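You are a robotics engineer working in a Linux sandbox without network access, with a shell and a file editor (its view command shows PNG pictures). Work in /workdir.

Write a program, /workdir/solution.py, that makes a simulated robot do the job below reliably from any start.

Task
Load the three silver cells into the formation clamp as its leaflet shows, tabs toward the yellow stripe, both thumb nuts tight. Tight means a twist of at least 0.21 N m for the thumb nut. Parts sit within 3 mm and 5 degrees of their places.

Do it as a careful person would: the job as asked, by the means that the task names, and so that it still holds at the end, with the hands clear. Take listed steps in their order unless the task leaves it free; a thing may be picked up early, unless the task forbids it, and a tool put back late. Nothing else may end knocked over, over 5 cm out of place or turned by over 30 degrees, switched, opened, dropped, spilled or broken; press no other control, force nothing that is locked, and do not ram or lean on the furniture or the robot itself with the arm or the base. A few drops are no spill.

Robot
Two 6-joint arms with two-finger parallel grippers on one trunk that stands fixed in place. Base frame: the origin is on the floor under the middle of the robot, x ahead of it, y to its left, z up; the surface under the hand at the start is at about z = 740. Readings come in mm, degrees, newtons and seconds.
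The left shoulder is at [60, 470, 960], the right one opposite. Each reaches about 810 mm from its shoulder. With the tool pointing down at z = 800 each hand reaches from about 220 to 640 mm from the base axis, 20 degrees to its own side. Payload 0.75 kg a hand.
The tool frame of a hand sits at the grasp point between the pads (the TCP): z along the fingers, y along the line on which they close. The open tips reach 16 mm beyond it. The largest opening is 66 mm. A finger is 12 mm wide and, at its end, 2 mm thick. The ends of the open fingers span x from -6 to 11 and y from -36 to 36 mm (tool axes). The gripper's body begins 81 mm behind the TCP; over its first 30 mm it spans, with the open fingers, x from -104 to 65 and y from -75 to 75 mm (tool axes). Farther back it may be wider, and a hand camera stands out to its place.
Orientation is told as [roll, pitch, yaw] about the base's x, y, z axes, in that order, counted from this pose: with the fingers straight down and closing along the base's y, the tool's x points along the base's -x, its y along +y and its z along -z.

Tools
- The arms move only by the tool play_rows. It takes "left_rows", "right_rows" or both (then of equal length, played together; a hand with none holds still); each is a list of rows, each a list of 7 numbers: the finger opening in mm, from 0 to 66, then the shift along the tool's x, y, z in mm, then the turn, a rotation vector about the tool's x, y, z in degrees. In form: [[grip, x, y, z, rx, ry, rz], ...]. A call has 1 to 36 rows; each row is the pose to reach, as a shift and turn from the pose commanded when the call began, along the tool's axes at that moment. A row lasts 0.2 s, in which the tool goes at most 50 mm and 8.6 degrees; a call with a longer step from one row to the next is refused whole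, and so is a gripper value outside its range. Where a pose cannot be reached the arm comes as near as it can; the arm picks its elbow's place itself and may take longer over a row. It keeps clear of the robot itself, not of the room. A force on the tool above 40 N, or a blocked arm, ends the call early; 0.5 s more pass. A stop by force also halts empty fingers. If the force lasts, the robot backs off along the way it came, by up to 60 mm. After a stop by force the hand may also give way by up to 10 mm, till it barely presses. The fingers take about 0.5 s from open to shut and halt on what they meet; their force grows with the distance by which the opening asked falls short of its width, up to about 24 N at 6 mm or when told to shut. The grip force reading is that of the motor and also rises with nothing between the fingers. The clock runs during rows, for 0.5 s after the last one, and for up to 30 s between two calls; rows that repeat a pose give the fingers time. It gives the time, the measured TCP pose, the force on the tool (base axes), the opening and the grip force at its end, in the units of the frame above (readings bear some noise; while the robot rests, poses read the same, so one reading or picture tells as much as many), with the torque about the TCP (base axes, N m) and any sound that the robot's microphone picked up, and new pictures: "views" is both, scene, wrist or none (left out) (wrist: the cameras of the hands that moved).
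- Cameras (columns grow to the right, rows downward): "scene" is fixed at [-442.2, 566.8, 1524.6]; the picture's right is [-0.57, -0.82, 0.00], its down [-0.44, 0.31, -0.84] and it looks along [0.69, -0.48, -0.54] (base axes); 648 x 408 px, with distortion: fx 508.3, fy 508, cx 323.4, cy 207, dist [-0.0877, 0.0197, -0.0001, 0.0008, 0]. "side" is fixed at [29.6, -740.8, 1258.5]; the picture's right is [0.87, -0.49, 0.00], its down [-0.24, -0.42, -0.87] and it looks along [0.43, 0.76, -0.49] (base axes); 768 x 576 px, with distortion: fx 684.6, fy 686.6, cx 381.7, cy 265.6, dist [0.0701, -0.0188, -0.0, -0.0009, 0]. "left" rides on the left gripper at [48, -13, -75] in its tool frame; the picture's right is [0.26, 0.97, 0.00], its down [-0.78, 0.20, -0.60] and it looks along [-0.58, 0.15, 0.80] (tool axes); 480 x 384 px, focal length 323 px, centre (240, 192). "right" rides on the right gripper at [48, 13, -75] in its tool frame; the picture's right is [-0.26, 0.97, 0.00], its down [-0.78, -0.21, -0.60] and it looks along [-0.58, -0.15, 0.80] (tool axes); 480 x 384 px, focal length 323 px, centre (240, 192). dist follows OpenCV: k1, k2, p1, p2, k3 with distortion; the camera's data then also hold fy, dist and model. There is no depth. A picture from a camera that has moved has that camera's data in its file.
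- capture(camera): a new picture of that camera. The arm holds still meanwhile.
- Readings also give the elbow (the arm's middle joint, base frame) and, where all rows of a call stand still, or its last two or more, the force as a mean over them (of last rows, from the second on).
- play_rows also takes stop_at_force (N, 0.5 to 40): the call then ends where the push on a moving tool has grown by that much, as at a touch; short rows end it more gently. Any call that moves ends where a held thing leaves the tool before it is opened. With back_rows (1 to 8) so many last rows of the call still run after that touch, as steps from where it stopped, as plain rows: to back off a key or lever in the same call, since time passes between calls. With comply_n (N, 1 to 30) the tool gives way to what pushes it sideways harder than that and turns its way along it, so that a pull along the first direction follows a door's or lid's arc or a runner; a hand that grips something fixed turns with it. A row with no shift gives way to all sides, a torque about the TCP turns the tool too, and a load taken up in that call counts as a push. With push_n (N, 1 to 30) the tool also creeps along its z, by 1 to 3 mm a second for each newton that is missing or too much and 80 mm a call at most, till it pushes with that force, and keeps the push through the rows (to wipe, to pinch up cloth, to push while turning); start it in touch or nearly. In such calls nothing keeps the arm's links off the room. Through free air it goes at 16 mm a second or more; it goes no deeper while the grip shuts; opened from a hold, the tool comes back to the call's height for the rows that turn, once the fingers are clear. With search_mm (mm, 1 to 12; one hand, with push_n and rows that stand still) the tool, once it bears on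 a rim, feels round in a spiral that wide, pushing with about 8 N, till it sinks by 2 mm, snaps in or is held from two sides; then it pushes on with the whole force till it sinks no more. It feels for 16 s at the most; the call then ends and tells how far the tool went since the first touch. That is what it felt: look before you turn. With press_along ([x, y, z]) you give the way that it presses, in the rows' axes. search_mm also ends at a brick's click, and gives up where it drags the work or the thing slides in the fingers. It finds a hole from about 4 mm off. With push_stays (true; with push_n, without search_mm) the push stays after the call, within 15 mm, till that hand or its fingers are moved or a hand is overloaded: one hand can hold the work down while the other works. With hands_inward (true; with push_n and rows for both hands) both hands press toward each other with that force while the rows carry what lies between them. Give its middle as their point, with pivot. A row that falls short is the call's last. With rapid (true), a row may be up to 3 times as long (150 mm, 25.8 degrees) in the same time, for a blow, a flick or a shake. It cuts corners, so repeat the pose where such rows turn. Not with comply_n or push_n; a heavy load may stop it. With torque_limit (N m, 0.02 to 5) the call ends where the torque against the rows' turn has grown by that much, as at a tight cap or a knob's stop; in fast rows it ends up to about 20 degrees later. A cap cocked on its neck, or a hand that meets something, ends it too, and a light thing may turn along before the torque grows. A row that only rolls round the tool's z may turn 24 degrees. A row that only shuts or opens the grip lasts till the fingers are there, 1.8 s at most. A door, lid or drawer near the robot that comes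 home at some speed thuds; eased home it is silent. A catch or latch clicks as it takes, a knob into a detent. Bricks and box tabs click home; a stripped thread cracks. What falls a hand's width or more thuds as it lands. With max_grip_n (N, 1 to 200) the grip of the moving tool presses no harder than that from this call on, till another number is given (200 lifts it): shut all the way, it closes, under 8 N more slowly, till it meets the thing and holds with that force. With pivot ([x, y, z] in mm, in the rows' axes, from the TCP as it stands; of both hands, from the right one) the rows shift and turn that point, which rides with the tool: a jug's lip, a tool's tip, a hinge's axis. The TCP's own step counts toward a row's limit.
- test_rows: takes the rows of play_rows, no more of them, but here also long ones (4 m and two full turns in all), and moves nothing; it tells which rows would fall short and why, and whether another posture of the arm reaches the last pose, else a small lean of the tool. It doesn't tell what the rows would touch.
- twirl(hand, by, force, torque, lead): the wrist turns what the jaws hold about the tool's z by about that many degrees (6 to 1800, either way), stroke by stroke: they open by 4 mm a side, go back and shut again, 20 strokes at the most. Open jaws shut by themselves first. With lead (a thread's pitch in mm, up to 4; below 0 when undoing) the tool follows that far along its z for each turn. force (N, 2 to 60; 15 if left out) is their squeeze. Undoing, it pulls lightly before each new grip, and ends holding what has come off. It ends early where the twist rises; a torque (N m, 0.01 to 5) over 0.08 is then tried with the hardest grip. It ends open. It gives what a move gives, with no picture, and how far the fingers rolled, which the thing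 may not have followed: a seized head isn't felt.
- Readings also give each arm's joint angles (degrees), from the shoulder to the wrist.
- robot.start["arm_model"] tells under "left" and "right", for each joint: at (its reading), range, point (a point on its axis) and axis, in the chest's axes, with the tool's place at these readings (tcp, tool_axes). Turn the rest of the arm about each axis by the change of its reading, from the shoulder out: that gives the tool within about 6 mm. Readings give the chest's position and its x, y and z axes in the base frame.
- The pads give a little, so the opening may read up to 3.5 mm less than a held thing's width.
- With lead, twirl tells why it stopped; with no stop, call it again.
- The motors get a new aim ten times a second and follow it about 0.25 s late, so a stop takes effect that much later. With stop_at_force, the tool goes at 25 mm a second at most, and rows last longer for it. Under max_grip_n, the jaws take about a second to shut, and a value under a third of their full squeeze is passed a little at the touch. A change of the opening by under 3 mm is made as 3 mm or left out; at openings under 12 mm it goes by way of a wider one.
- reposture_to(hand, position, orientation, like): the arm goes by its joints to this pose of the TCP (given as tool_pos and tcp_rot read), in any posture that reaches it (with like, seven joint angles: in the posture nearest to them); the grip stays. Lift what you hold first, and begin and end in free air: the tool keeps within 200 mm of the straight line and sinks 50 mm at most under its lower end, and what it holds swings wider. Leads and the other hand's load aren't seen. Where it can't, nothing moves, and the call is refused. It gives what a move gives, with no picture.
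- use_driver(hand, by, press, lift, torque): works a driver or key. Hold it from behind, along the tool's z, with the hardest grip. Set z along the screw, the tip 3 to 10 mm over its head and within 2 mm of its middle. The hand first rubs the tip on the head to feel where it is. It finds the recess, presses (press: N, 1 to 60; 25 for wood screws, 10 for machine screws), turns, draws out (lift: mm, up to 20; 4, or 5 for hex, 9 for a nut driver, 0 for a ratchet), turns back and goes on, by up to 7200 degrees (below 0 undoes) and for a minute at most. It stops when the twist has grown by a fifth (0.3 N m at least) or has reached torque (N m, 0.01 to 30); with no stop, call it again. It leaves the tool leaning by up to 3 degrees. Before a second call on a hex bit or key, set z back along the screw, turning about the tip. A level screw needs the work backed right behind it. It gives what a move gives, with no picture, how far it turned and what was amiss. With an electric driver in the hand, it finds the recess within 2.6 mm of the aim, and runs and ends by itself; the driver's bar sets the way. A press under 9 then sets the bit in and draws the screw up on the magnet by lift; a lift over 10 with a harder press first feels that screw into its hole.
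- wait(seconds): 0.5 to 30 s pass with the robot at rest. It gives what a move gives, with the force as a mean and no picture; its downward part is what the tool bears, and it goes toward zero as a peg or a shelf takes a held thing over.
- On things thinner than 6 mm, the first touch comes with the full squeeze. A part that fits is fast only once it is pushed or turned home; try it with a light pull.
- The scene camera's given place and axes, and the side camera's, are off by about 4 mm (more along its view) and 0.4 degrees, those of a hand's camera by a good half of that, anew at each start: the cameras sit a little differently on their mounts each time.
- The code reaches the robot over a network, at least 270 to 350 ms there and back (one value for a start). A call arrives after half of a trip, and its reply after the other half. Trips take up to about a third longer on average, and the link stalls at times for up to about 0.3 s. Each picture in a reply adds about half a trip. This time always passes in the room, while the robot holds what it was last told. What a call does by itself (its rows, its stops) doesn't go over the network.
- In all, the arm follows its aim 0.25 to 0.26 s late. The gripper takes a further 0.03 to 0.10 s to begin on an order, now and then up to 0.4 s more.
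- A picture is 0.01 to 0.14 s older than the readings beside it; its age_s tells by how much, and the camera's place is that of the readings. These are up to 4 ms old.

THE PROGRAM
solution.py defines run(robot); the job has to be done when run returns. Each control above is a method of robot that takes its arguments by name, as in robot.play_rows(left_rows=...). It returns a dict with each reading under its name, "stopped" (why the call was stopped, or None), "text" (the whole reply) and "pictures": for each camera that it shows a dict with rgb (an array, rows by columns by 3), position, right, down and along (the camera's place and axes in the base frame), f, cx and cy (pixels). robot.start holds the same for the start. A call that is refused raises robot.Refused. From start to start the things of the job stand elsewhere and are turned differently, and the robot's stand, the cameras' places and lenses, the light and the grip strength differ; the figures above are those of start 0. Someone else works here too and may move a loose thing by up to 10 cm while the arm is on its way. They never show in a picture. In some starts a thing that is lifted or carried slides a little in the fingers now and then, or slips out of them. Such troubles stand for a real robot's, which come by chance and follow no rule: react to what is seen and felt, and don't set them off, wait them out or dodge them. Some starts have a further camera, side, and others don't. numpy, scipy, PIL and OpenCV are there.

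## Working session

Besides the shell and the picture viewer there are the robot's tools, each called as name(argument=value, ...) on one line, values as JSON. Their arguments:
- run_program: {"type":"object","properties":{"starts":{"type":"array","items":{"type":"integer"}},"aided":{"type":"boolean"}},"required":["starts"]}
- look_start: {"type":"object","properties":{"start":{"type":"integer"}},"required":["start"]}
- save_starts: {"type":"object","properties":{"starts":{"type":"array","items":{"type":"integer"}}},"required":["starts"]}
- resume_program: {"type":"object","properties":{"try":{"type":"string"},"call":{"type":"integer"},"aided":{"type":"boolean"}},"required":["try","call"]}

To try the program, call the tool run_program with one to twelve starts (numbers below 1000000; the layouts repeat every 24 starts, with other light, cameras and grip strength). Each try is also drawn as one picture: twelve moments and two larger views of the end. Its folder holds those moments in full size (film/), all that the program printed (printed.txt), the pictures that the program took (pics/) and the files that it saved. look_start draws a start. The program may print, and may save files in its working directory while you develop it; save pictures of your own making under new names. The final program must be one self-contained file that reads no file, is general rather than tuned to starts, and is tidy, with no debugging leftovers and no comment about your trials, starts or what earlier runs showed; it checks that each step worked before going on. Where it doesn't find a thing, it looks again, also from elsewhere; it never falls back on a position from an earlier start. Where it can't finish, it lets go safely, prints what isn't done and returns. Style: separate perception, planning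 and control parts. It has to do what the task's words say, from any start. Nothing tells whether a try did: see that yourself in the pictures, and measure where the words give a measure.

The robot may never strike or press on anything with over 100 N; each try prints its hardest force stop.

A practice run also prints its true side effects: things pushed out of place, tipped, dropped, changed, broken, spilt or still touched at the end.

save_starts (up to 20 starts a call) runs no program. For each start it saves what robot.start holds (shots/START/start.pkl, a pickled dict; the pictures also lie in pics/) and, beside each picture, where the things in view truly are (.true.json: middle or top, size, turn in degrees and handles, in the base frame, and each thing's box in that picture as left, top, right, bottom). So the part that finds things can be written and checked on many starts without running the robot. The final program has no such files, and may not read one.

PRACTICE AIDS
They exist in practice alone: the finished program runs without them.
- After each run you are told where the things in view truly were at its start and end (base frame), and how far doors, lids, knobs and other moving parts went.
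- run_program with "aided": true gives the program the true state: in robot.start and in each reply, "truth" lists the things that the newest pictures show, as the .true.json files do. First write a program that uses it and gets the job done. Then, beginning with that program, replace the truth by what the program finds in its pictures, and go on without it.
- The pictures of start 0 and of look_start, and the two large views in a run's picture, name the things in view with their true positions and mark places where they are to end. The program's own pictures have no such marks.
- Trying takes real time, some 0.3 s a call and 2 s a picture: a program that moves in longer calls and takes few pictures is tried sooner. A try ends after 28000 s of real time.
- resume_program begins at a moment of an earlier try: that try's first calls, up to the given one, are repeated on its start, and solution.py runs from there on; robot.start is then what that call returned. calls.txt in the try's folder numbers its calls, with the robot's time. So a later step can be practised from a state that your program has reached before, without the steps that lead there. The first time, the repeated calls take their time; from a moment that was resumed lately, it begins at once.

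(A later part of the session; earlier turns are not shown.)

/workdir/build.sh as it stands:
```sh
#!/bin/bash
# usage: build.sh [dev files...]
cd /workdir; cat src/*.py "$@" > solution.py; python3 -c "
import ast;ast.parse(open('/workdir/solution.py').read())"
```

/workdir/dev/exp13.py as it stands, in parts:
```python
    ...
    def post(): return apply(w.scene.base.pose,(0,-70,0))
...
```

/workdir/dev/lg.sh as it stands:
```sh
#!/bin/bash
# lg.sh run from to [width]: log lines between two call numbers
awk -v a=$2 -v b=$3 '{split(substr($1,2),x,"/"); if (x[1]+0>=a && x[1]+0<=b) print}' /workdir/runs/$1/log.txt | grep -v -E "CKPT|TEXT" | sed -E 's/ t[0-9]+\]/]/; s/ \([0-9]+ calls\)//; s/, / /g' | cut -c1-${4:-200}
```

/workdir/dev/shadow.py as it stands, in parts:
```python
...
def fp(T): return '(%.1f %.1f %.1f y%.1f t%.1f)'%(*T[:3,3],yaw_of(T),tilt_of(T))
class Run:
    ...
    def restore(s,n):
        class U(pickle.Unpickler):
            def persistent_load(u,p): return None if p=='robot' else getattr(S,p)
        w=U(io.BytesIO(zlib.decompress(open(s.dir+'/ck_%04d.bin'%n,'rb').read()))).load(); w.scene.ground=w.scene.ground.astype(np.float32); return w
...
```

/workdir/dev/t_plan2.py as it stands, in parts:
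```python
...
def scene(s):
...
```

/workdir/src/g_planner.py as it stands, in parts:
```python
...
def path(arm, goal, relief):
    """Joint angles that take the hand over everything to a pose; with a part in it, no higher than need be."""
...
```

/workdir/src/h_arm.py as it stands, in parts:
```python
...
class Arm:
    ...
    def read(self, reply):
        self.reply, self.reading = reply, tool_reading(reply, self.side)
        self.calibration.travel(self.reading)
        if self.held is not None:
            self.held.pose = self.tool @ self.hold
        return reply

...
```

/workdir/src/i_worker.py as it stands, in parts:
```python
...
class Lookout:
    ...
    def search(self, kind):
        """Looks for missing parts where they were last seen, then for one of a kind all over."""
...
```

View /workdir/pics/m.png

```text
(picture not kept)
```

```bash
cd /workdir; cat src/c_vision.py
```

```text
# ======================================================================
# Perception: pictures, edges and pose fits
# ======================================================================

EDGE_TRUST = {None: 0.5, "steel": 0.5}
MODEL_ERROR = 0.3


def ramp(values, zero, one):
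    return np.clip((values - zero) / (one - zero), 0, 1)


def widened(mask, radius):
    disc = cv2.getStructuringElement(cv2.MORPH_ELLIPSE, (2 * radius + 1,) * 2)
    return cv2.dilate(mask.astype(np.uint8), disc) > 0


def sample(image, places):
    places = places.astype(np.float32)
    return cv2.remap(image.astype(np.float32, copy=False), places[..., 0], places[..., 1],
                     cv2.INTER_LINEAR, borderMode=cv2.BORDER_REPLICATE)


class View:
    """One picture of a hand camera, with its colours told relative to the kit board's."""

    def __init__(self, picture, camera, board_colour, covered):
        self.rgb = picture["rgb"].astype(np.float32)
        self.focal = picture["f"]
        self.centre = np.array([picture["cx"], picture["cy"]]) - 0.5
        self.camera, self.covered = camera, covered
        logs = np.log(cv2.GaussianBlur(self.rgb, (0, 0), 0.7) + 6) - np.log(board_colour + 6)
        self.red, self.blue = logs[..., 0] - logs[..., 1], logs[..., 2] - logs[..., 1]
        self.light = logs.max(2)
        self.paints = {}

    def paint(self, name):
        """For each pixel, how well it agrees with a paint: 0 or less for no, 1 or more for yes."""
        if name not in self.paints:
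            self.paints[name] = self.match_paint(name).astype(np.float32)
        return self.paints[name]

    def match_paint(self, name):
        red, blue, light = self.red, self.blue, self.light
        lit = ramp(light, -2.0, -1.5)
        if name == "orange":
            return ramp(red, 0.08, 0.36) * ramp(blue + 1.6 * red, -0.25, 0.0)
        if name == "blue":
            return ramp(blue - red, 0.85, 1.15) * lit
        if name == "yellow":
            return ramp(blue, -0.15, -0.6) * ramp(blue + 1.6 * red, 0.0, -0.25)
        if name == "stripe":
            return ramp(blue, -0.08, -0.33) * ramp(blue + 1.6 * red, 0.05, -0.15)
        if name == "black":
            return np.clip(0.3 - light, 0, 2.5) / 0.9 * ramp(np.hypot(red, blue), 0.5, 0.3) - 0.7
        warmth = cv2.GaussianBlur(red - blue, (0, 0), 0.8)
        if name == "steel":
            return np.clip(0.05 - warmth, 0, 0.2) / 0.09 * ramp(warmth, -0.45, -0.3) * lit - 0.85
        return ramp(warmth, -0.55, -0.15) * ramp(warmth, 0.5, 0.25) * lit

    def project(self, points):
        local = apply(inverse(self.camera), points)
        return local[..., :2] / np.maximum(local[..., 2:], 1.0) * self.focal + self.centre

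    def rays(self, pixels):
        slopes = (pixels - self.centre) / self.focal
        return np.concatenate([slopes, np.ones_like(slopes[..., :1])], -1) @ self.camera[:3, :3].T

    def on_plane(self, pixels, height):
        rays, eye = self.rays(pixels), self.camera[:3, 3]
        return eye + rays * (height - eye[2]) / np.minimum(rays[..., 2:], -0.05)

    def shows(self, pixels, border=3):
        """Which pixels lie in the picture and clear of the fingers."""
        size = np.array(self.covered.shape[::-1])
        index = np.clip(np.round(pixels), 0, size - 1).astype(int)
        inside = ((pixels >= border) & (pixels <= size - 1 - border)).all(-1)
        return inside & ~self.covered[index[..., 1], index[..., 0]]

    def silhouette(self, things):
        """The pixels that the things take up, the kit board aside."""
        mask = np.zeros(self.covered.shape, np.uint8)
        for thing in things:
            for solid in thing.solids:
                if solid is BOARD:
                    continue
                low, high = (self.project(apply(thing.pose, np.insert(solid.outline, 2, z, 1)))
                             for z in (solid.low, solid.high))
                low, high = (np.clip(16 * ring, -1e5, 1e5).astype(np.int32) for ring in (low, high))
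                sides = np.stack([low, high, np.roll(high, 1, 0), np.roll(low, 1, 0)], 1)
                for polygon in [low, high, *sides]:
                    cv2.fillPoly(mask, [polygon], 1, shift=4)
        return mask > 0


def hidden(points, eye, things, owner=None):
    """Which points the things hide from the eye; the owner is the thing they lie on."""
    out = np.zeros(len(points), bool)
    for thing in things:
        into = inverse(thing.pose)
        local, local_eye = apply(into, points), apply(into, eye)
        for solid in thing.solids:
            out |= solid.hides(local_eye, local, -0.7 if thing is owner else 0.7)
    return out


def edge_offsets(view, pixels, normals, paint, reach):
    """Where, along each normal, the paint ends (px); NaN where it doesn't within reach."""
    steps = np.arange(-reach - 4, reach + 4.1, 0.5)
    across = np.c_[-normals[:, 1], normals[:, 0]]
    lines = pixels[:, None] + steps[:, None] * normals[:, None]
    strips = [lines + side * across[:, None] for side in (-1, 0, 1)]
    colours = np.mean([sample(view.rgb, strip) for strip in strips], 0)
    change = np.zeros(lines.shape[:2])
    change[:, 1:-1] = np.linalg.norm(colours[:, 2:] - colours[:, :-2], axis=2)
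    if paint:
        match = np.mean([sample(view.paint(paint), strip) for strip in strips], 0)
        total = np.cumsum(match, 1)
        drop = (total[:, 7:-9] - total[:, 2:-14] - total[:, 13:-3] + total[:, 8:-8]) / 5
    else:
        drop = change[:, 8:-8] / 30
    clear = view.shows(lines, 0)
    clear = clear[:, 8:-8] & clear[:, 3:-13] & clear[:, 13:-3]
    merit = np.minimum(drop, 1) * clear * np.exp(-0.5 * (steps[8:-8] / reach) ** 2)
    best, rows = merit.argmax(1), np.arange(len(pixels))
    found = (drop[rows, best] > 0.35) & clear[rows, best]
    near = np.arange(-3, 4)
    window = change[rows[:, None], best[:, None] + 8 + near]
    peak = best + 8 + near[(window * np.exp(-0.5 * (near / 3.0) ** 2)).argmax(1)]
    around = change[rows[:, None], peak[:, None] + np.arange(-2, 3)]
    weights = np.maximum(around - 0.5 * around.max(1, keepdims=True), 1e-6)
    offsets = steps[peak] + 0.5 * (weights @ np.arange(-2, 3)) / weights.sum(1)
    return np.where(found, offsets, np.nan)


def match_edges(view, thing, scenery, reach):
    """The thing's visible edge points, their normals in the picture and where each was found."""
    eye, rows = view.camera[:3, 3], []
    own_eye = apply(inverse(thing.pose), eye)
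    close_fit = thing.kind in FACES and reach <= 5 and unit(own_eye)[2] > 0.35
    for solid in [FACES[thing.kind]] if close_fit else thing.solids:
        if solid.edges == "none":
            continue
        local, tangents, outward = solid.visible_edges(own_eye)
        points = apply(thing.pose, local)
        pixels = view.project(points)
        keep = view.shows(pixels) & (apply(inverse(view.camera), points)[:, 2] > 20)
        if keep.any():
            keep[keep] = ~hidden(points[keep], eye, scenery, thing)
        alike = [other for other in scenery if other is not thing and other.solids[0].paint == solid.paint]
        if keep.any() and solid.paint in ("orange", "yellow"):
            keep[keep] = ~hidden(eye + 4 * (points[keep] - eye), eye, alike)
        if not keep.any():
            continue
        local, pixels = local[keep], pixels[keep]
        heading = view.project(apply(thing.pose, local + tangents[keep])) - pixels
        normals = unit(np.c_[heading[:, 1], -heading[:, 0]])
        away = view.project(apply(thing.pose, local + outward[keep])) - pixels
        normals *= np.sign((normals * away).sum(1))[:, None]
        offsets = edge_offsets(view, pixels, normals, solid.paint, reach)
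        weight = np.clip(np.linalg.norm(heading, axis=1), 0.2, 1.0) * EDGE_TRUST.get(solid.paint, 1)
        targets = (normals * pixels).sum(1) + offsets
        thing.expected += len(local)
        rows.append(np.c_[local, normals, targets, weight][np.isfinite(offsets)])
    return np.vstack(rows) if rows else np.zeros((0, 7))


def edge_equations(view, thing, matches):
    """Misfits in px, and their slopes against a nudge of the thing and of the camera."""
    points, normals = apply(thing.pose, matches[:, :3]), matches[:, 3:5]
    local = apply(inverse(view.camera), points)
    slopes = local[:, :2] / local[:, 2:]
    misfit = (normals * (slopes * view.focal + view.centre)).sum(1) - matches[:, 5]
    pull = np.c_[normals, -(normals * slopes).sum(1)] * view.focal / local[:, 2:]
    pull = pull @ view.camera[:3, :3].T
    by_thing = np.c_[pull, np.cross(points - thing.pose[:3, 3], pull)]
    by_camera = -np.c_[pull, np.cross(points - view.camera[:3, 3], pull)]
    return misfit, by_thing, by_camera


def fit_poses(views, things, scenery, camera_firmness=None, reaches=(8, 4, 2.5)):
    """Moves the things, as far as their firmness allows, onto the edges in the views.

    With a camera_firmness, the camera of the only view moves too. Returns the covariance of
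    the camera's pose followed by those of the things.
    """
    def frames():
        return [views[0].camera] + [thing.pose for thing in things]

    priors = frames()
    firmness = [camera_firmness] + [thing.firmness for thing in things]
    for reach in reaches:
        for thing in things:
            thing.expected = 0
        matches = [(view, n, match_edges(view, thing, scenery, reach))
                   for view in views for n, thing in enumerate(things, 1)]
        for tolerance in (reach, 0.6 * reach, 0.4 * reach):
            normal, gradient = np.zeros((6 * len(priors),) * 2), np.zeros(6 * len(priors))
            for n, (frame, firm) in enumerate(zip(frames(), firmness)):
                block = slice(6 * n, 6 * n + 6)
                normal[block, block] = information(1e-4, 1e-4) if firm is None else firm
                gradient[block] = normal[block, block] @ difference(frame, priors[n])
            for thing in things:
                thing.matched = 0
            for view, n, match in matches:
                misfit, by_thing, by_camera = edge_equations(view, things[n - 1], match)
                blur = np.hypot(1, MODEL_ERROR * np.linalg.norm(by_thing[:, :3], axis=1))
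                weight = match[:, 6] / (blur * (1 + (misfit / (tolerance * blur)) ** 2)) ** 2
                slopes, index = np.c_[by_camera, by_thing], np.r_[0:6, 6 * n:6 * n + 6]
                normal[np.ix_(index, index)] += slopes.T @ (slopes * weight[:, None])
                gradient[index] += slopes.T @ (misfit * weight)
                things[n - 1].matched += int((np.abs(misfit) < 1.25 * blur).sum())
            step = -np.linalg.solve(normal, gradient).reshape(-1, 6)
            if camera_firmness is not None:
                views[0].camera = nudged(views[0].camera, step[0])
            for thing, move in zip(things, step[1:]):
                if thing.firmness is not None:
                    thing.pose = nudged(thing.pose, move)
    covariance = np.linalg.inv(normal)
    return [covariance[n:n + 6, n:n + 6] for n in range(0, len(normal), 6)]


def board_colour(picture):
    """The kit board's colour in a picture that shows much of it."""
    rgb = cv2.blur(picture["rgb"], (5, 5)).reshape(-1, 3).astype(float)
    logs = np.log(rgb + 6)
    tint = np.c_[logs[:, 0] - logs[:, 1], logs[:, 2] - logs[:, 1]]
    chosen = (np.abs(tint - (0.05, -0.1)).max(1) < 0.2) & (rgb[:, 1] > 70)
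    for radius in (0.08, 0.05, 0.03, 0.03):
        if not chosen.any():
            return None
        middle = np.median(tint[chosen], 0)
        chosen = (np.linalg.norm(tint - middle, axis=1) < radius) & (rgb[:, 1] > 70)
    return np.median(rgb[chosen], 0) if chosen.mean() > 0.02 else None


def finger_cover(picture, mount, opening, margin=4):
    """The pixels that the fingers take up."""
    cover = np.zeros(picture["rgb"].shape[:2], np.uint8)
    for side in (-1, 1):
        local = apply(inverse(mount), finger_corners(opening, side)[1:])
        pixels = local[..., :2] / np.maximum(local[..., 2:], 2) * picture["f"]
        pixels += (picture["cx"], picture["cy"])
        for pair in zip(pixels, pixels[1:]):
            cv2.fillConvexPoly(cover, cv2.convexHull(np.vstack(pair).astype(np.int32)), 1)
    return widened(cover, margin)


def mount_from_fingers(shots, mount, colour):
    """The camera's place on the hand, from the fingers' outlines in (picture, opening) pairs."""
    views = [View(picture, mount, colour, np.zeros(picture["rgb"].shape[:2], bool))
             for picture, _ in shots]
    shift = np.zeros(3)
    for reach in (20, 14, 8, 4, 2.5):
        slopes, misfits = [], []
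        for view, (_, opening), side in ((v, s, side) for v, s in zip(views, shots) for side in (-1, 1)):
            view.camera = pose(shift) @ mount
            inside = view.project(np.array([0, side * (opening / 2 + 4), -5]))
            for start, end in (FINGER_EDGES + (0, opening / 2, 0)) * (1, side, 1):
                points = start + np.linspace(0.12, 0.88, 14)[:, None] * (end - start)
                pixels = view.project(points)
                normal = unit((pixels[-1] - pixels[0])[::-1] * (1, -1))
                normals = np.tile(normal * np.sign(normal @ (pixels[0] - inside)), (14, 1))
                offsets = edge_offsets(view, pixels, normals, "black", reach)
                rows = np.c_[points, normals, (normals * pixels).sum(1) + offsets]
                misfit, _, by_camera = edge_equations(view, Thing("", np.eye(4)),
                                                      rows[np.isfinite(offsets)])
                slopes.append(by_camera[:, :3])
                misfits.append(misfit)
        slopes, misfits, step = np.vstack(slopes), np.hstack(misfits), np.zeros(3)
        for tolerance in (reach, 0.5 * reach, 0.3 * reach):
            weighted = slopes.T / (1 + ((misfits + slopes @ step) / tolerance) ** 2) ** 2
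            step = -np.linalg.solve(weighted @ slopes + np.eye(3), weighted @ misfits + shift)
        shift += step
    return pose(shift) @ mount
```

```bash
cd /workdir; cat dev/shadow.py; ls runs/033_start41 | grep -v -E "^ov_|^ck_" ; ls runs/033_start41/raw | head -4; ls runs/031_start32 | grep -v -E "^ov_|^ck_"; ls runs/031_start32/raw | head -3; ls runs/033_start41/ck_*
```

```text
"""Feeds a run's logged replies to a restored worker (no decisions)."""
import sys,pickle,glob,io,zlib,numpy as np,cv2
sys.path.insert(0,'/workdir'); np.set_printoptions(suppress=True,linewidth=160,precision=2)
import solution as S
from solution import *
def fp(T): return '(%.1f %.1f %.1f y%.1f t%.1f)'%(*T[:3,3],yaw_of(T),tilt_of(T))
class Run:
    def __init__(s,run):
        s.dir='/workdir/runs/'+run; s.log=pickle.load(open(s.dir+'/calls.pkl','rb'))
        s.pics=[p for p in sorted(glob.glob(s.dir+'/pics/*.png')+glob.glob(s.dir+'/pics/*.jpg')) if not p.split('/')[-1].startswith('000')]
        s.n={}; k=0
        for i,(n,kw,res) in enumerate(s.log):
            if n=='capture': s.n[i]=k; k+=1
        s.pics=s.pics[-k:] or [p for p in sorted(glob.glob(s.dir+'/raw/*')) if not p.split('/')[-1].startswith('000') and not p.endswith('json')][-k:]
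    def picture(s,i):
        side=s.log[i][1]['camera']; p=dict(s.log[i][2]['pictures'][side]); p['rgb']=(cv2.imread(s.pics[s.n[i]]) if s.pics else s.from_overlay(s.n[i]+1))[:,:,::-1].copy(); return side,p
    def from_overlay(s,k):
        im=cv2.imread(s.dir+'/ov_%03d.jpg'%k); return cv2.resize(cv2.medianBlur(im,7),None,fx=.5,fy=.5,interpolation=cv2.INTER_AREA)
    def restore(s,n):
        class U(pickle.Unpickler):
            def persistent_load(u,p): return None if p=='robot' else getattr(S,p)
        w=U(io.BytesIO(zlib.decompress(open(s.dir+'/ck_%04d.bin'%n,'rb').read()))).load(); w.scene.ground=w.scene.ground.astype(np.float32); return w
    def feed(s,w,a,b,after=None):
        for i in range(a+1,b+1):
            n,kw,res=s.log[i]
            if n=='capture':
                side,p=s.picture(i); arm=[x for x in w.arms if x.side==side][0]; v=w.scene.observe(arm,p)
                if after: after(i,arm,v)
            else:
                for arm in w.arms:
                    if arm.side+'_rows' in kw: arm.read(res)
calls.pkl
calls.txt
film
film.png
fine.txt
log.txt
pics
printed.txt
raw
solution.py
000_left.json
000_left.png
000_right.json
000_right.png
calls.pkl
calls.txt
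film.png
fine.txt
log.txt
printed.txt
solution.py
runs/033_start41/ck_0032.bin
runs/033_start41/ck_0113.bin
runs/033_start41/ck_0153.bin
runs/033_start41/ck_0195.bin
runs/033_start41/ck_0219.bin
runs/033_start41/ck_0268.bin
runs/033_start41/ck_0289.bin
runs/033_start41/ck_0342.bin
runs/033_start41/ck_0370.bin
runs/033_start41/ck_0406.bin
runs/033_start41/ck_0644.bin
runs/033_start41/ck_0686.bin
runs/033_start41/ck_0877.bin
runs/033_start41/ck_0922.bin
runs/033_start41/ck_1102.bin
runs/033_start41/ck_1192.binls: cannot access 'runs/031_start32/raw': No such file or directory
```

```bash
cd /workdir; dev/lg.sh 033_start41 406 470 330 | sed -E 's/(car|cel|pla|spr|nut)\([^)]*\) ?//g; s/(car|cel|pla|spr|nut|boa) [0-9]+\/[0-9]+ ?//g; s/corr [-0-9. ]+//' | cut -c1-150 | head -75
```

```text
[406/143] look r (2 -73 94) bas 131/170 bar 54/59 | bas(0.9 -2.0 -0.3 y-0.2 t0.1) 
[406/143] plan === bar right grip(0 0 4.5) lean 24 skew 0 cost 3.6 final True (-151.9 -37.8 -0.3 y156.5 t0.0) -> (0.9 -2.0 85.2 y179.8 t0.0)
[409/144] look r (-150 -33 52) bar 57/100 | 
[410/144] glide [0.3 -0.2 2.0] [0.3 -0.4 0.3]
[411/145] look r (-151 -36 18) bar 47/85 | 
[411/145] align True [0.5 -0.1 1.9] [0.3 -0.4 0.3]
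[412/145] glide [0.0 -1.6 -1.3] [-0.4 -0.0 0.1]
[413/145] sink [0.2 0.4 0.9] [-0.0 0.3 -0.1] z=3.1 F=[-6.0 -8.1 8.0]
[415/145] set_grip (0 200) -> 23.0 f=32.6
[416/145] glide [-0.9 -0.1 -1.0] [0.0 0.4 -0.3]
[417/146]   held 64/105 change [-1.0 -0.3 0.3] [0.2 0.8 0.1] open 23.0
[417/146] look r (-151 -36 30) bar 64/105 | bar(-153.2 -38.7 26.2 y156.1 t1.0)
[419/147]   held 79/106 change [-0.0 -0.1 0.3] [0.1 -0.1 -0.0] open 23.0
[419/147] look r (-0 -0 124) bas 58/67 bar 79/106 | bas(0.8 -2.0 -0.3 y-0.1 t0.1) bar(-0.8 -3.9 119.3 y179.9 t0.8)
[420/147] glide [1.7 -0.4 0.6] [-0.3 -0.3 -0.1]
[421/148]   held 77/106 change [0.0 0.0 -0.1] [-0.0 0.2 0.0] open 23.0
[421/148] look r (3 1 116) bas 51/57 bar 77/106 | bas(0.8 -1.9 -0.3 y-0.1 t0.1) bar(2.6 -2.4 111.8 y179.8 t0.4)
[423/148] align True [-1.1 -0.5 -0.5] [-0.1 0.4 0.1]
[424/148] feel [3.6 2.2 5.6] [0.9 -0.3 -0.1] z=102.6 F=[-8.6 -8.0 2.9]
[425/149]   held 77/102 change [0.0 0.0 -0.0] [-0.0 -0.1 -0.0] open 23.0
[425/149] look r (5 4 107) bas 50/57 bar 77/102 | bas(0.8 -1.8 -0.3 y-0.1 t0.1) bar(4.6 0.3 102.7 y179.8 t0.8)
[426/149] glide [-0.4 0.0 -5.5] [-0.4 0.6 -0.1]
[427/150]   held 79/106 change [0.0 -0.0 0.1] [0.0 -0.1 -0.0] open 23.0
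[427/150] look r (4 4 119) bas 61/69 bar 79/106 | bas(0.7 -1.6 -0.3 y-0.0 t0.1) bar(4.1 0.3 114.8 y179.7 t0.4)
[428/150] glide [0.8 1.2 -2.5] [0.1 0.0 0.0]
[429/151]   held 79/106 change [0.1 0.1 -0.2] [-0.1 0.2 0.0] open 23.0
[429/151] look r (2 3 113) bas 53/60 bar 79/106 | bas(0.8 -1.7 -0.3 y-0.1 t0.1) bar(1.6 -0.5 108.6 y180.0 t0.4)
[430/151] align True [0.1 0.9 -0.1] [-0.1 0.3 0.1]
[431/151] feel [0.1 2.0 6.1] [0.0 -0.0 0.1] z=103.1 F=[-0.5 -0.8 5.8]
[432/152]   held 78/102 change [0.1 0.1 -0.4] [-0.1 1.4 0.1] open 23.0
[432/152] look r (-1 3 107) bas 52/59 bar 78/102 | bas(0.8 -1.9 -0.3 y-0.1 t0.1) bar(-1.0 -0.8 103.4 y180.0 t1.5)
[433/152] glide [-0.6 0.2 -0.9] [-0.1 0.2 0.3]
[434/153]   held 79/106 change [-0.1 -0.1 0.4] [0.1 -0.5 -0.1] open 23.0
[434/153] look r (-1 3 123) bas 63/74 bar 79/106 | bas(0.8 -1.9 -0.3 y-0.1 t0.1) bar(-1.6 -0.6 118.7 y-179.6 t0.9)
[435/153] glide [0.4 0.1 -1.5] [0.1 0.0 -0.1]
[436/154]   held 79/106 change [-0.0 -0.0 0.1] [0.0 -0.1 -0.0] open 23.0
[436/154] look r (1 2 113) bas 50/56 bar 79/106 | bas(0.8 -1.9 -0.3 y-0.1 t0.1) bar(1.1 -1.8 109.4 y179.8 t0.0)
[437/154] align True [-0.1 1.2 -0.1] [-0.3 0.5 0.0]
[438/154] feel [1.8 3.5 5.8] [0.1 -0.4 0.0] z=102.8 F=[-0.3 -1.2 3.5]
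[439/155]   held 79/101 change [0.1 0.1 -0.2] [-0.1 1.1 0.1] open 23.0
[439/155] look r (2 3 107) bas 48/53 bar 79/101 | bas(0.8 -1.8 -0.3 y-0.1 t0.1) bar(1.8 -0.0 103.1 y179.9 t1.3)
[440/155] glide [0.0 -0.8 -1.9] [-0.2 -0.3 0.4]
[441/156]   held 79/106 change [-0.1 -0.1 0.5] [0.1 -0.4 -0.1] open 23.0
[441/156] look r (2 3 122) bas 55/63 bar 79/106 | bas(0.8 -1.8 -0.3 y-0.0 t0.1) bar(1.6 -0.6 117.8 y-179.6 t0.9)
[442/156] glide [-0.1 -0.9 -0.2] [-0.1 -0.1 0.4]
[443/157]   held 79/106 change [0.3 0.2 -0.7] [-0.2 0.8 0.2] open 23.0
[443/157] look r (1 1 115) bas 48/53 bar 79/106 | bas(0.8 -1.8 -0.3 y-0.1 t0.1) bar(0.9 -2.7 111.6 y-179.9 t0.7)
[448/157] align True [-0.6 -0.2 -1.2] [-0.4 0.2 -0.0]
[449/157] feel [0.9 4.3 6.6] [0.7 -0.2 -0.2] z=103.6 F=[-6.2 -6.0 2.4]
[450/158]   held 79/100 change [0.1 -0.0 0.1] [0.0 0.7 -0.0] open 23.0
[450/158] look r (0 4 107) bas 52/56 bar 79/100 | bas(0.8 -1.8 -0.3 y-0.0 t0.1) bar(0.2 0.5 103.4 y179.7 t1.4)
[451/158] glide [0.1 1.1 0.7] [0.1 0.2 -0.2]
[452/159]   held 76/101 change [-5.1 -0.1 -1.5] [0.4 -0.8 -0.0] open 23.0
[452/159] look r (1 5 124) bas 66/79 bar 76/101 | bas(0.8 -1.7 -0.3 y-0.1 t0.1) bar(0.2 -3.8 120.4 y179.7 t0.8)
[453/159] glide [1.5 1.3 3.6] [0.6 -0.5 -0.5]
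[454/160]   held 78/99 change [-5.0 -0.0 -1.9] [0.4 0.0 0.2] open 23.0
[454/160] look r (3 8 118) bas 65/75 bar 78/99 | bas(0.8 -1.6 -0.3 y-0.1 t0.1) bar(2.1 -5.8 114.3 y179.4 t0.7)
[455/160] align True [0.4 -1.1 -0.6] [0.4 0.2 0.2]
[456/160] feel [-0.7 2.9 1.4] [0.4 0.2 -0.2] z=98.4 F=[-0.8 -1.4 3.1]
[457/161]   held 79/103 change [-0.3 -0.1 1.3] [0.0 5.0 0.1] open 23.0
[457/161] look r (-0 13 102) bas 64/75 bar 79/103 | bas(0.8 -1.6 -0.3 y-0.1 t0.1) bar(-0.6 -1.0 96.9 y179.8 t5.4)
[458/161] glide [0.6 -0.2 2.9] [0.1 -0.3 0.1]
[459/162]   held 79/110 change [-0.2 -0.0 0.0] [0.0 0.1 -0.0] open 23.0
[459/162] look r (0 12 128) bas 81/97 bar 79/110 | bas(0.8 -1.6 -0.3 y-0.1 t0.1) bar(-0.0 -1.4 123.0 y179.9 t5.6)
[460/162] glide [-0.1 -0.1 0.3] [-0.2 0.1 0.2]
[461/163]   held 83/109 change [1.2 0.0 0.3] [-0.2 0.4 -0.0] open 23.0
[461/163] look r (1 13 115) bas 55/62 bar 83/109 | bas(0.8 -1.7 -0.3 y-0.0 t0.1) bar(0.7 -0.5 111.3 y-179.9 t0.3)
[462/163] align True [-0.6 0.7 -0.6] [-0.6 0.1 0.2]
[463/163] feel [-0.3 3.5 3.7] [-0.5 -0.2 -0.2] z=100.7 F=[-7.5 -7.2 1.6]
[464/164]   held 80/113 change [-6.3 0.1 -0.8] [-0.3 2.7 -0.3] open 23.0
[464/164] look r (1 12 104) bas 50/58 bar 80/113 | bas(0.8 -1.6 -0.3 y-0.0 t0.1) bar(0.6 -7.1 99.8 y180.0 t2.3)
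[465/164] feel [2.4 1.1 1.0] [3.0 -1.6 -0.5] z=96.0 F=[10.7 8.7 3.3]
[466/165]   held 82/104 change [3.5 -0.2 2.2] [-0.1 4.4 0.2] open 23.0
[466/165] look r (4 19 101) bas 61/71 bar 82/104 | bas(0.8 -1.6 -0.3 y-0.0 t0.1) bar(3.1 3.6 94.9 y179.3 t7.5)
[467/165] glide [-1.3 -1.4 -13.8] [-0.5 0.4 -0.4]
```

```bash
cd /workdir; python3 - <<'E'
import cv2,numpy as np
ims=[cv2.resize(cv2.imread(f'runs/033_start{s}/ov_{n:03d}.jpg'),None,fx=.66,fy=.66,interpolation=cv2.INTER_AREA) for s,n in((41,145),(41,147),(41,152),(41,159),(41,160),(41,161))]
cv2.imwrite('pics/m.png',np.vstack([np.hstack(ims[:3]),np.hstack(ims[3:])]))
E
```

```text
(no output)
```

View /workdir/pics/m.png

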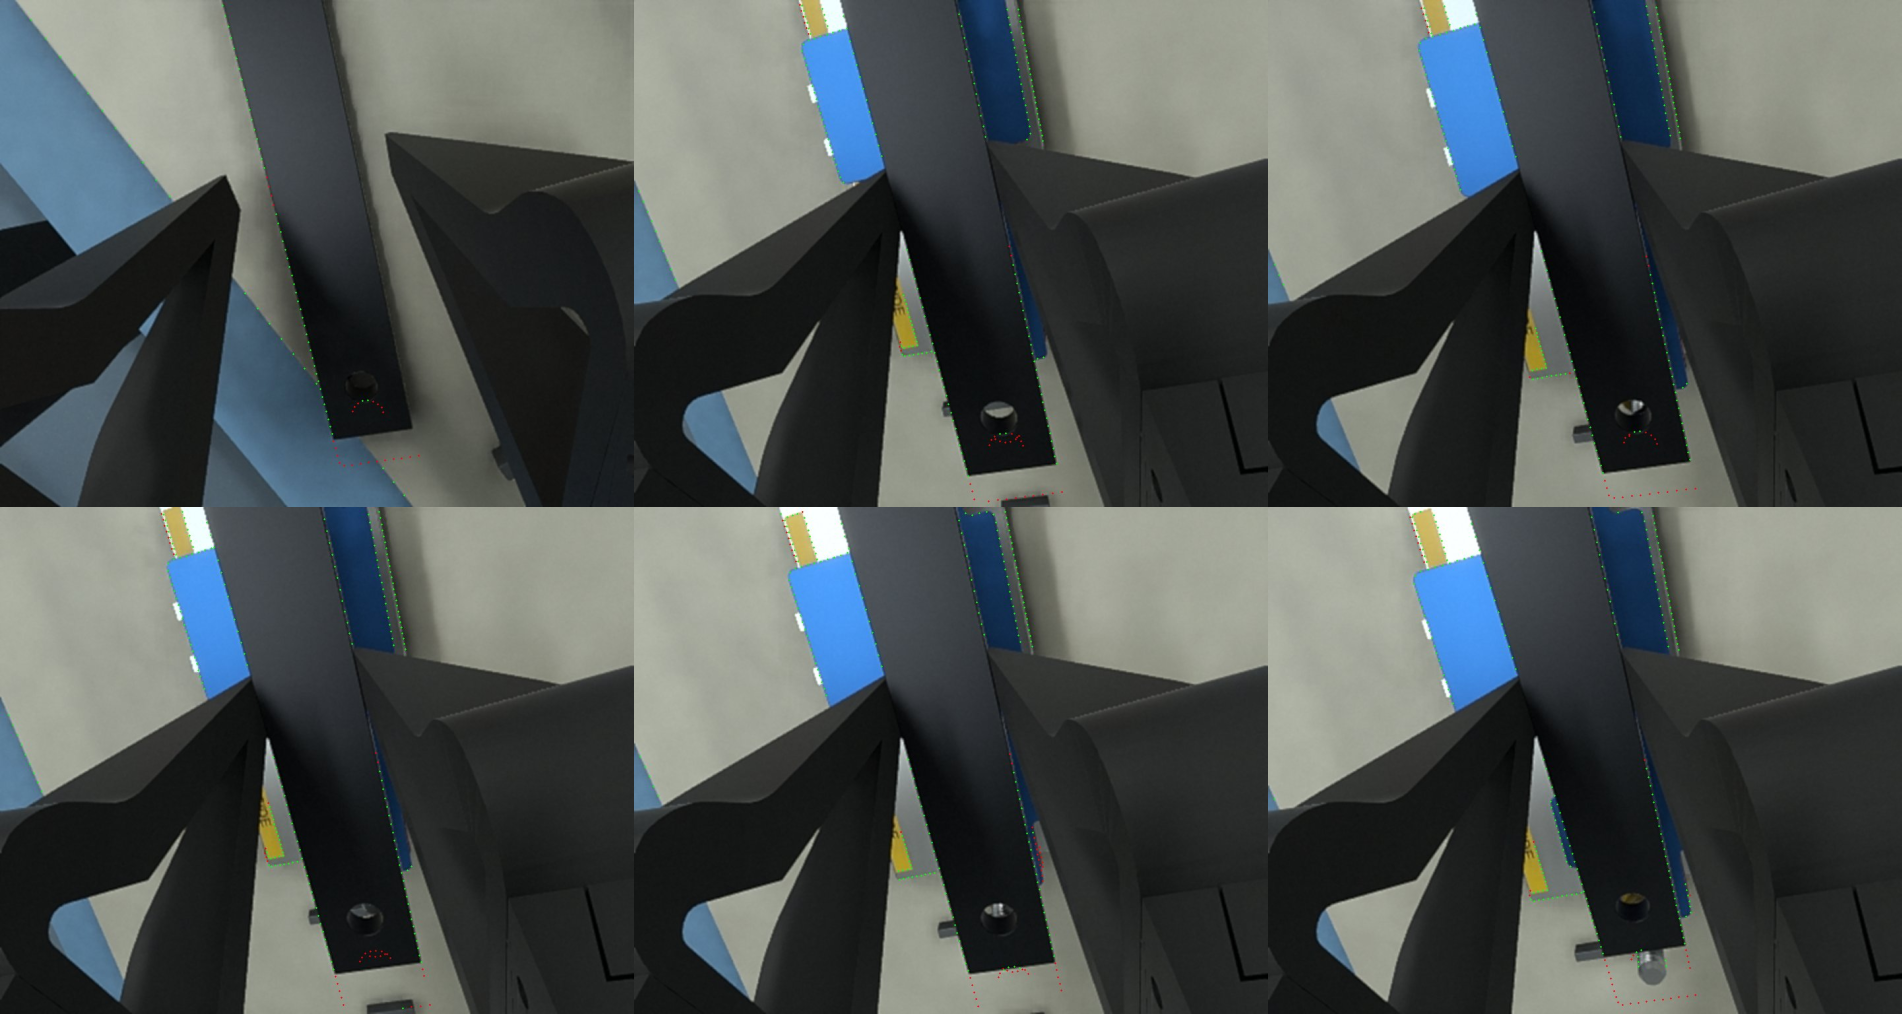

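```bash
cd /workdir; cat src/c_xsearch.py; grep -n "discover" runs/033_start41/log.txt | head -3 | cut -c1-900; cat > dev/t_bar0.py <<'E'
import sys; sys.path.insert(0,'/workdir/dev')
from shadow import *
R=Run(sys.argv[1]); import glob
for f in sorted(glob.glob(R.dir+'/ck_*.bin'))[:11]:
    w=R.restore(int(f[-8:-4])); b=[p for p in w.scene.parts if p.kind=='bar']
    print(f[-8:-4],[fp(p.pose) for p in b])
E
./build.sh; python3 dev/t_bar0.py 033_start41
```

```text
# ======================================================================
# Perception: finding things whose place is not known
# ======================================================================

FLAT = information((12, 12, 0.15), (0.1, 0.1, 20))
ROUGH = information((12, 12, 4), (0.01, 0.01, 20))
ASKEW = information((12, 12, 1.5), (6, 6, 20))
SEARCH_GRID = Relief.grid(0)[50:290, 110:590]
CLAMP_GRID = Relief.grid(0)[110:250, 260:440]


def plan_evidence(views, paint, grid, known):
    """Seen from above, for or against a paint at each grid point: from -1 to 1, 0 if unseen."""
    total, weights = 0, 1e-12
    for view in views:
        pixels = view.project(grid)
        weight = view.shows(pixels) * (sample(view.silhouette(known), pixels) < 0.5)
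        weight = weight / np.sum((grid - view.camera[:3, 3]) ** 2, -1)
        total = total + weight * (2 * np.clip(sample(view.paint(paint), pixels), 0, 1) - 1)
        weights = weights + weight
    return (total / weights).astype(np.float32)


def stencil(solid, frame, grain):
    """A filter that answers 1 to a solid's outline filled with its paint and ringed by others."""
    reach = int((np.linalg.norm(solid.outline, axis=1).max() + 10) / grain)
    offsets = (np.indices((2 * reach + 1,) * 2).transpose(1, 2, 0) - reach) * grain
    depth = solid.depth_at(offsets @ frame[:2, :2])
    inside, ring = depth > 0, (depth < -2) & (depth > -10)
    return ((inside / inside.sum() - ring / ring.sum()) / 2).astype(np.float32)


def best_outline(views, solids, grid, known, yaws=range(0, 360, 5), attitude=np.eye(4)):
    """The score and flat pose of the best match of some solids' outlines on a grid."""
    grain = grid[1, 0, 0] - grid[0, 0, 0]
    evidence = [plan_evidence(views, solid.paint, grid + solid.high * UP, known) for solid in solids]
    best = (-np.inf, None)
    for yaw in yaws:
        frame = flat_pose(0, 0, 0, yaw) @ attitude
        score = np.mean([cv2.filter2D(plan, -1, stencil(solid, frame, grain), borderType=cv2.BORDER_CONSTANT)
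                         for plan, solid in zip(evidence, solids)], 0)
        if score.max() > best[0]:
            best = score.max(), pose(grid[np.unravel_index(score.argmax(), score.shape)]) @ frame
    return best


def overlap(views, thing, known):
    """How well a part's silhouettes and the patches of its paint there cover each other."""
    common = either = 0
    for view in views:
        shape = view.silhouette([thing])
        clear = widened(shape, 4) & ~view.covered & ~view.silhouette(known)
        painted = widened(view.paint(thing.solids[0].paint) > 0.5, 2)
        painted = ~widened(~painted, 2)
        common += (shape & painted & clear).sum()
        either += ((shape | painted) & clear).sum()
    return common / (either + 30)


def best_fit(views, guesses, known, relief):
    """Of (kind, level pose) guesses, the part that fits the views best, with its score.

    A part is taken to lie level and the right way up unless something else fits clearly better.
    """
    fitted = []
    for kind, frame in guesses:
        thing = Thing(kind, relief.laid(kind, frame), ROUGH)
        fit_poses(views, [thing], known + [thing], reaches=(12, 6))
        level = thing.pose
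        odd = 0.04 * (tilt_of(level) > 45 and kind != "spring")
        options = [(relief.laid(kind, level), FLAT, odd)]
        tipped = relief.settled(kind, level)
        if gap(tipped, level)[1] > 3:
            options.append((tipped, ASKEW, odd + 0.03))
        for start, firmness, handicap in options:
            thing = Thing(kind, start, firmness)
            thing.firmness = np.linalg.inv(fit_poses(views, [thing], known + [thing], reaches=(6, 4, 2.5))[1])
            score = (overlap(views, thing, known) + thing.agreement) / 2 - handicap
            fitted.append((score if thing.agreement > 0.4 else 0, thing))
    return max(fitted, key=lambda pair: pair[0])


def find_flat_part(views, kind, known, relief):
    """A carrier, cell, plate or bar that is not among the known things, or None."""
    attitudes = [np.eye(4)] if kind == "bar" else [np.eye(4), TURNED_OVER]
    for grid in (SEARCH_GRID, CLAMP_GRID + 30 * UP, CLAMP_GRID + 60 * UP):
        matches = [best_outline(views, SHAPES[kind][:1], grid, known, attitude=attitude) for attitude in attitudes]
        guesses = [(kind, frame) for score, frame in matches if score > 0.3]
        score, thing = best_fit(views, guesses, known, relief) if guesses else (0, None)
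        if score > 0.5:
            return thing
    return None


def yellow_spots(views, known):
    """Where yellow patches of the size of a spring or nut lie, the most often seen first."""
    spots = []
    for view in views:
        mask = (view.paint("yellow") > 0.5) & ~view.covered & ~widened(view.silhouette(known), 2)
        _, _, stats, middles = cv2.connectedComponentsWithStats(widened(mask, 1).astype(np.uint8))
        points = view.on_plane(middles, 5)
        areas = stats[:, 4] * np.sum((points - view.camera[:3, 3]) ** 2, 1) / view.focal ** 2
        spots += list(points[(areas > 180) & (areas < 1400) & (BOARD.depth_at(points) > -110)
                             & (points[:, 0] < 205)])
    spots, middles = np.reshape(spots, (-1, 3)), []
    while len(spots):
        near = np.linalg.norm(spots[:, None] - spots, axis=2) < 18
        group = near[near.sum(1).argmax()]
        middles.append(spots[group].mean(0))
        spots = spots[~group]
    return middles


def find_round_part(views, spot, kinds, known, relief):
    """The spring or nut, standing or not, that lies at a spot, with its score."""
    attitudes = {"spring": [(0, 0)] + [(yaw, 90) for yaw in range(0, 180, 45)],
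                 "nut": [(0, 0), (0, 180)] + [(yaw, 90) for yaw in range(0, 360, 60)]}
    guesses = [(kind, flat_pose(*spot, yaw) @ pose(axes=turn(X_AXIS, tilt)) @ pose(-KINDS[kind].middle))
               for kind in kinds for yaw, tilt in attitudes[kind]]
    return best_fit([view for view in views if view.shows(view.project(spot))], guesses, known, relief)


def sight_lines(view, known):
    """For each pixel, 1 if it shows the bare table, the kit board or something known; else 0."""
    pixels = np.indices(view.covered.shape)[::-1].transpose(1, 2, 0)
    ground = view.on_plane(pixels, TABLE_LEVEL)
    depth, tint = BOARD.depth_at(ground), np.dstack([view.red, view.blue])
    clear = (depth > -12) & (np.linalg.norm(tint, axis=2) < 0.2) | widened(view.silhouette(known), 3)
    rim = ~view.covered & (depth < -6) & (depth > -30)
    if rim.sum() > 500:
        clear |= np.linalg.norm(tint - np.median(tint[rim], 0), axis=2) < 0.2
    return ~widened(~clear, 1)


class Clutter:
    """What lies beside the kit and is no part of it: the space that no view has seen through."""
    LEVELS = np.r_[0, 30:100:10]

    def __init__(self):
        self.looks = np.zeros((len(self.LEVELS), *Relief.SIZE), np.int16)
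        self.free = self.looks > 0

    def carve(self, view, known):
        clear = sight_lines(view, known)
        for looks, free, level in zip(self.looks, self.free, self.LEVELS):
            pixels = view.project(Relief.grid(TABLE_LEVEL + level))
            seen = view.shows(pixels)
            looks += seen
            free |= seen & (sample(clear, pixels) > 0.5)

    def heights(self):
        """Heights to allow for where the bare table does not show, and for what overhangs from there."""
        grid = Relief.grid(TABLE_LEVEL)
        bare = (BOARD.depth_at(grid) > -6) | (grid[..., 0] < BOARD.outline[:, 0].min()) | self.free[0]
        foreign = widened(~widened(bare, 6), 6)
        inward = cv2.distanceTransform(foreign.astype(np.uint8), cv2.DIST_L2, 5) * Relief.GRAIN
        beyond = grid[..., 0] - BOARD.outline[:, 0].max()
        heights = np.minimum(1.5 * inward, np.where(beyond > 50, 270, 100))
        around = widened(foreign & (beyond < 0), 25)
        for looks, free, level in zip(self.looks[1:], self.free[1:], self.LEVELS[1:]):
            hull = around & (looks >= 2) & ~free
            heights = np.maximum(heights, (level + 8) * widened(~widened(~hull, 4), 6))
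        return TABLE_LEVEL + heights


13:[28/12 t69] discover 27.9s carrier(-116.6 215.6 -0.2 y-0.0 t0.0) 753/859 carrier(-8.0 215.7 -0.2 y-0.1 t0.1) 709/823 carrier(100.5 215.6 -0.1 y-0.0 t0.1) 657/767 cell(-120.8 -175.5 6.2 y0.0 t0.1) 675/728 cell(-12.0 -175.4 6.3 y0.1 t0.0) 587/733 cell(96.6 -175.2 6.3 y0.1 t0.0) 485/537 plate(112.3 -0.2 0.1 y0.2 t0.1) 591/764 bar(-149.4 -29.1 -0.3 y-23.4 t0.1) 300/369 spring(-27.0 -278.1 -0.9 y-15.0 t0.0) 330/340 spring(-188.1 -298.2 -1.0 y-9.6 t0.0) 256/280 nut(-50.7 -323.1 -4.0 y-5.7 t44.3) 397/445
16:[32/14 t0] discover 7.3s nut(151.5 -238.4 -1.4 y56.2 t47.3) 267/517
998:[601/203 t0] discover 0.7s bar(-195.8 -53.2 -1.3 y-45.2 t9.3) 93/184
0032 ['(-149.4 -29.1 -0.3 y-23.4 t0.1)']
0113 ['(-148.8 -30.1 -0.5 y-23.6 t0.0)']
0153 ['(-148.8 -30.1 -0.5 y-23.6 t0.0)']
0195 ['(-151.8 -37.3 -0.3 y-23.5 t0.0)']
0219 ['(-151.8 -37.3 -0.3 y-23.5 t0.0)']
0268 ['(-151.8 -37.4 -0.3 y-23.4 t0.0)']
0289 ['(-151.9 -37.5 -0.3 y-23.4 t0.0)']
0342 ['(-151.9 -37.5 -0.3 y-23.4 t0.1)']
0370 ['(-151.6 -37.4 -0.3 y-23.4 t0.1)']
0406 ['(-151.9 -37.8 -0.3 y-23.5 t0.0)']
0644 ['(6.6 -0.7 84.8 y-175.0 t0.2)']
```

```bash
cd /workdir; cat > dev/t_barbias.py <<'E'
import sys,re,numpy as np
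for d in sys.argv[1:]:
    L=open(d+'/log.txt').read().split('\n'); on=False
    for i,l in enumerate(L):
        if 'plan ===' in l:
            on='=== bar' in l and 'final True' in l; ch=[]
            if on: lean=int(re.search(r'lean (\d+)',l)[1]); n=l.split(']')[0]; feel=False
        if not on: continue
        if '] feel' in l: feel=True
        m=re.search(r'held (\d+)/(\d+) change \[(.*?)\] \[(.*?)\]',l)
        if m: ch.append([float(x) for x in (m[3]+','+m[4]).split(',')]+[feel]); ag=int(m[1])/int(m[2])
        if '] look' in l and feel:
            b=re.search(r'bas\(([-\d.]+) ([-\d.]+)',l); m=re.search(r'bar\(([-\d.]+) ([-\d.]+) ([-\d.]+) y([-\d.]+) t([-\d.]+)',l)
            if b and m and float(m[3])<99.5:
                c=np.array(ch); pre=c[c[:,6]==0].sum(0); post=c[c[:,6]==1].sum(0)
                print(d[-11:],n,'lean',lean,'first',c[0,[0,2,4]],'pre x %.1f z %.1f p %.1f'%tuple(pre[[0,2,4]]),'post x %.1f z %.1f p %.1f'%tuple(post[[0,2,4]]),'| err x %.1f y %.1f z %s'%(float(m[1])-float(b[1]),float(m[2])-float(b[2]),m[3]),'%.2f'%ag); on=False
E
python3 dev/t_barbias.py runs/033_* runs/031_*
```

```text
033_start36 [413/136 t0 lean 0 first [-1.2  1.1 -0.4] pre x -1.6 z 1.0 p -0.2 post x -0.1 z 0.0 p 0.0 | err x -0.7 y 0.6 z 94.9 0.99
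033_start37 [316/108 t0 lean 8 first [-0.3  0.8 -0.1] pre x -1.0 z 1.4 p -0.3 post x -0.6 z 0.0 p 0.4 | err x -0.7 y -1.4 z 92.9 0.99
033_start37 [352/117 t0 lean 8 first [-0.4 -0.3  0.2] pre x -0.2 z 0.2 p -0.4 post x 0.1 z -0.1 p 0.3 | err x -1.0 y -1.1 z 97.2 0.96
033_start38 [321/115 t0 lean 8 first [-1.4  1.3 -0.4] pre x -3.1 z 1.1 p 0.6 post x -0.6 z -1.1 p 1.2 | err x -0.7 y -2.9 z 95.1 0.97
033_start40 [394/125 t0 lean 12 first [-0.9  0.6  0.1] pre x -0.8 z 0.8 p -0.1 post x -1.7 z -0.1 p 0.7 | err x -0.5 y -2.0 z 95.7 0.91
033_start41 [406/143 t0 lean 24 first [-1.   0.3  0.8] pre x -1.0 z 0.5 p 0.9 post x -9.9 z -2.4 p 7.2 | err x -1.4 y 0.6 z 96.9 0.77
033_start41 [484/168 t0 lean 20 first [-0.   0.2  0.2] pre x -0.5 z 0.5 p -0.6 post x 0.3 z 0.2 p 4.2 | err x 1.0 y -0.7 z 98.2 0.72
033_start41 [611/207 t0 lean 24 first [ 0.   0.7 -0.8] pre x 0.0 z 0.2 p -0.1 post x -0.6 z 1.0 p -1.0 | err x -1.0 y -2.3 z 95.1 0.92
033_start42 [335/117 t0 lean 16 first [-0.1  0.7  0. ] pre x -0.5 z -0.3 p 0.9 post x 1.0 z 2.1 p -0.8 | err x -0.5 y -2.2 z 97.6 0.93
033_start44 [357/124 t0 lean 0 first [-1.9  1.   0.3] pre x -0.8 z 0.8 p -0.1 post x -0.6 z -0.1 p -0.2 | err x -1.1 y 1.0 z 95.6 0.96
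033_start45 [325/107 t0 lean 20 first [-0.3  0.8 -1.1] pre x -0.3 z 0.9 p -1.3 post x -0.2 z 0.1 p -1.0 | err x 0.3 y -0.7 z 97.8 0.96
031_start24 [499/170 t0 lean 16 first [-1.1  1.3 -0.5] pre x -1.2 z 0.5 p 0.3 post x -0.4 z -0.1 p 0.7 | err x -1.2 y -1.8 z 93.9 0.97
031_start26 [444/145 t0 lean 0 first [-2.2  1.1  0.3] pre x -2.2 z 1.2 p 0.2 post x -0.1 z 0.1 p 0.9 | err x -1.2 y -2.7 z 93.4 0.97
031_start27 [472/160 t0 lean 12 first [-4.3 -2.1  5.8] pre x -5.2 z -2.0 p 6.2 post x -0.3 z 0.2 p 0.0 | err x -1.0 y -0.7 z 93.3 0.99
031_start28 [415/138 t0 lean 8 first [-1.3  1.1 -0.4] pre x -2.4 z 1.3 p -0.1 post x -0.7 z -0.1 p 0.3 | err x -1.3 y -2.2 z 93.6 0.95
031_start28 [451/151 t0 lean 8 first [-0.1 -0.1 -0.5] pre x -0.1 z -0.1 p -0.5 post x 0.2 z 1.0 p -0.6 | err x 0.2 y -1.9 z 86.1 0.99
031_start28 [476/159 t0 lean 16 first [-0.3  0.2 -0.4] pre x -0.3 z 0.2 p -0.4 post x -0.1 z 0.5 p -0.3 | err x 0.5 y -1.3 z 86.8 0.97
031_start30 [424/142 t0 lean 0 first [-1.4  1.4 -0.3] pre x -2.0 z 1.4 p 0.0 post x 0.3 z -0.1 p 0.1 | err x -0.2 y 0.6 z 97.6 0.96
031_start31 [598/200 t0 lean 8 first [-0.5  0.7 -0.1] pre x -1.3 z 3.8 p -0.5 post x -0.3 z -0.2 p 0.2 | err x -1.3 y -0.5 z 94.8 0.93
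031_start32 [722/228 t0 lean 16 first [-0.8  1.8 -0.8] pre x -1.5 z 1.3 p -2.3 post x -0.4 z -0.2 p 0.8 | err x -0.5 y -2.9 z 93.4 0.95
031_start34 [460/157 t0 lean 20 first [-1.2  2.3 -0.1] pre x -1.2 z 3.2 p -1.0 post x -0.4 z 0.3 p -0.5 | err x -1.4 y -1.8 z 96.1 0.94
```

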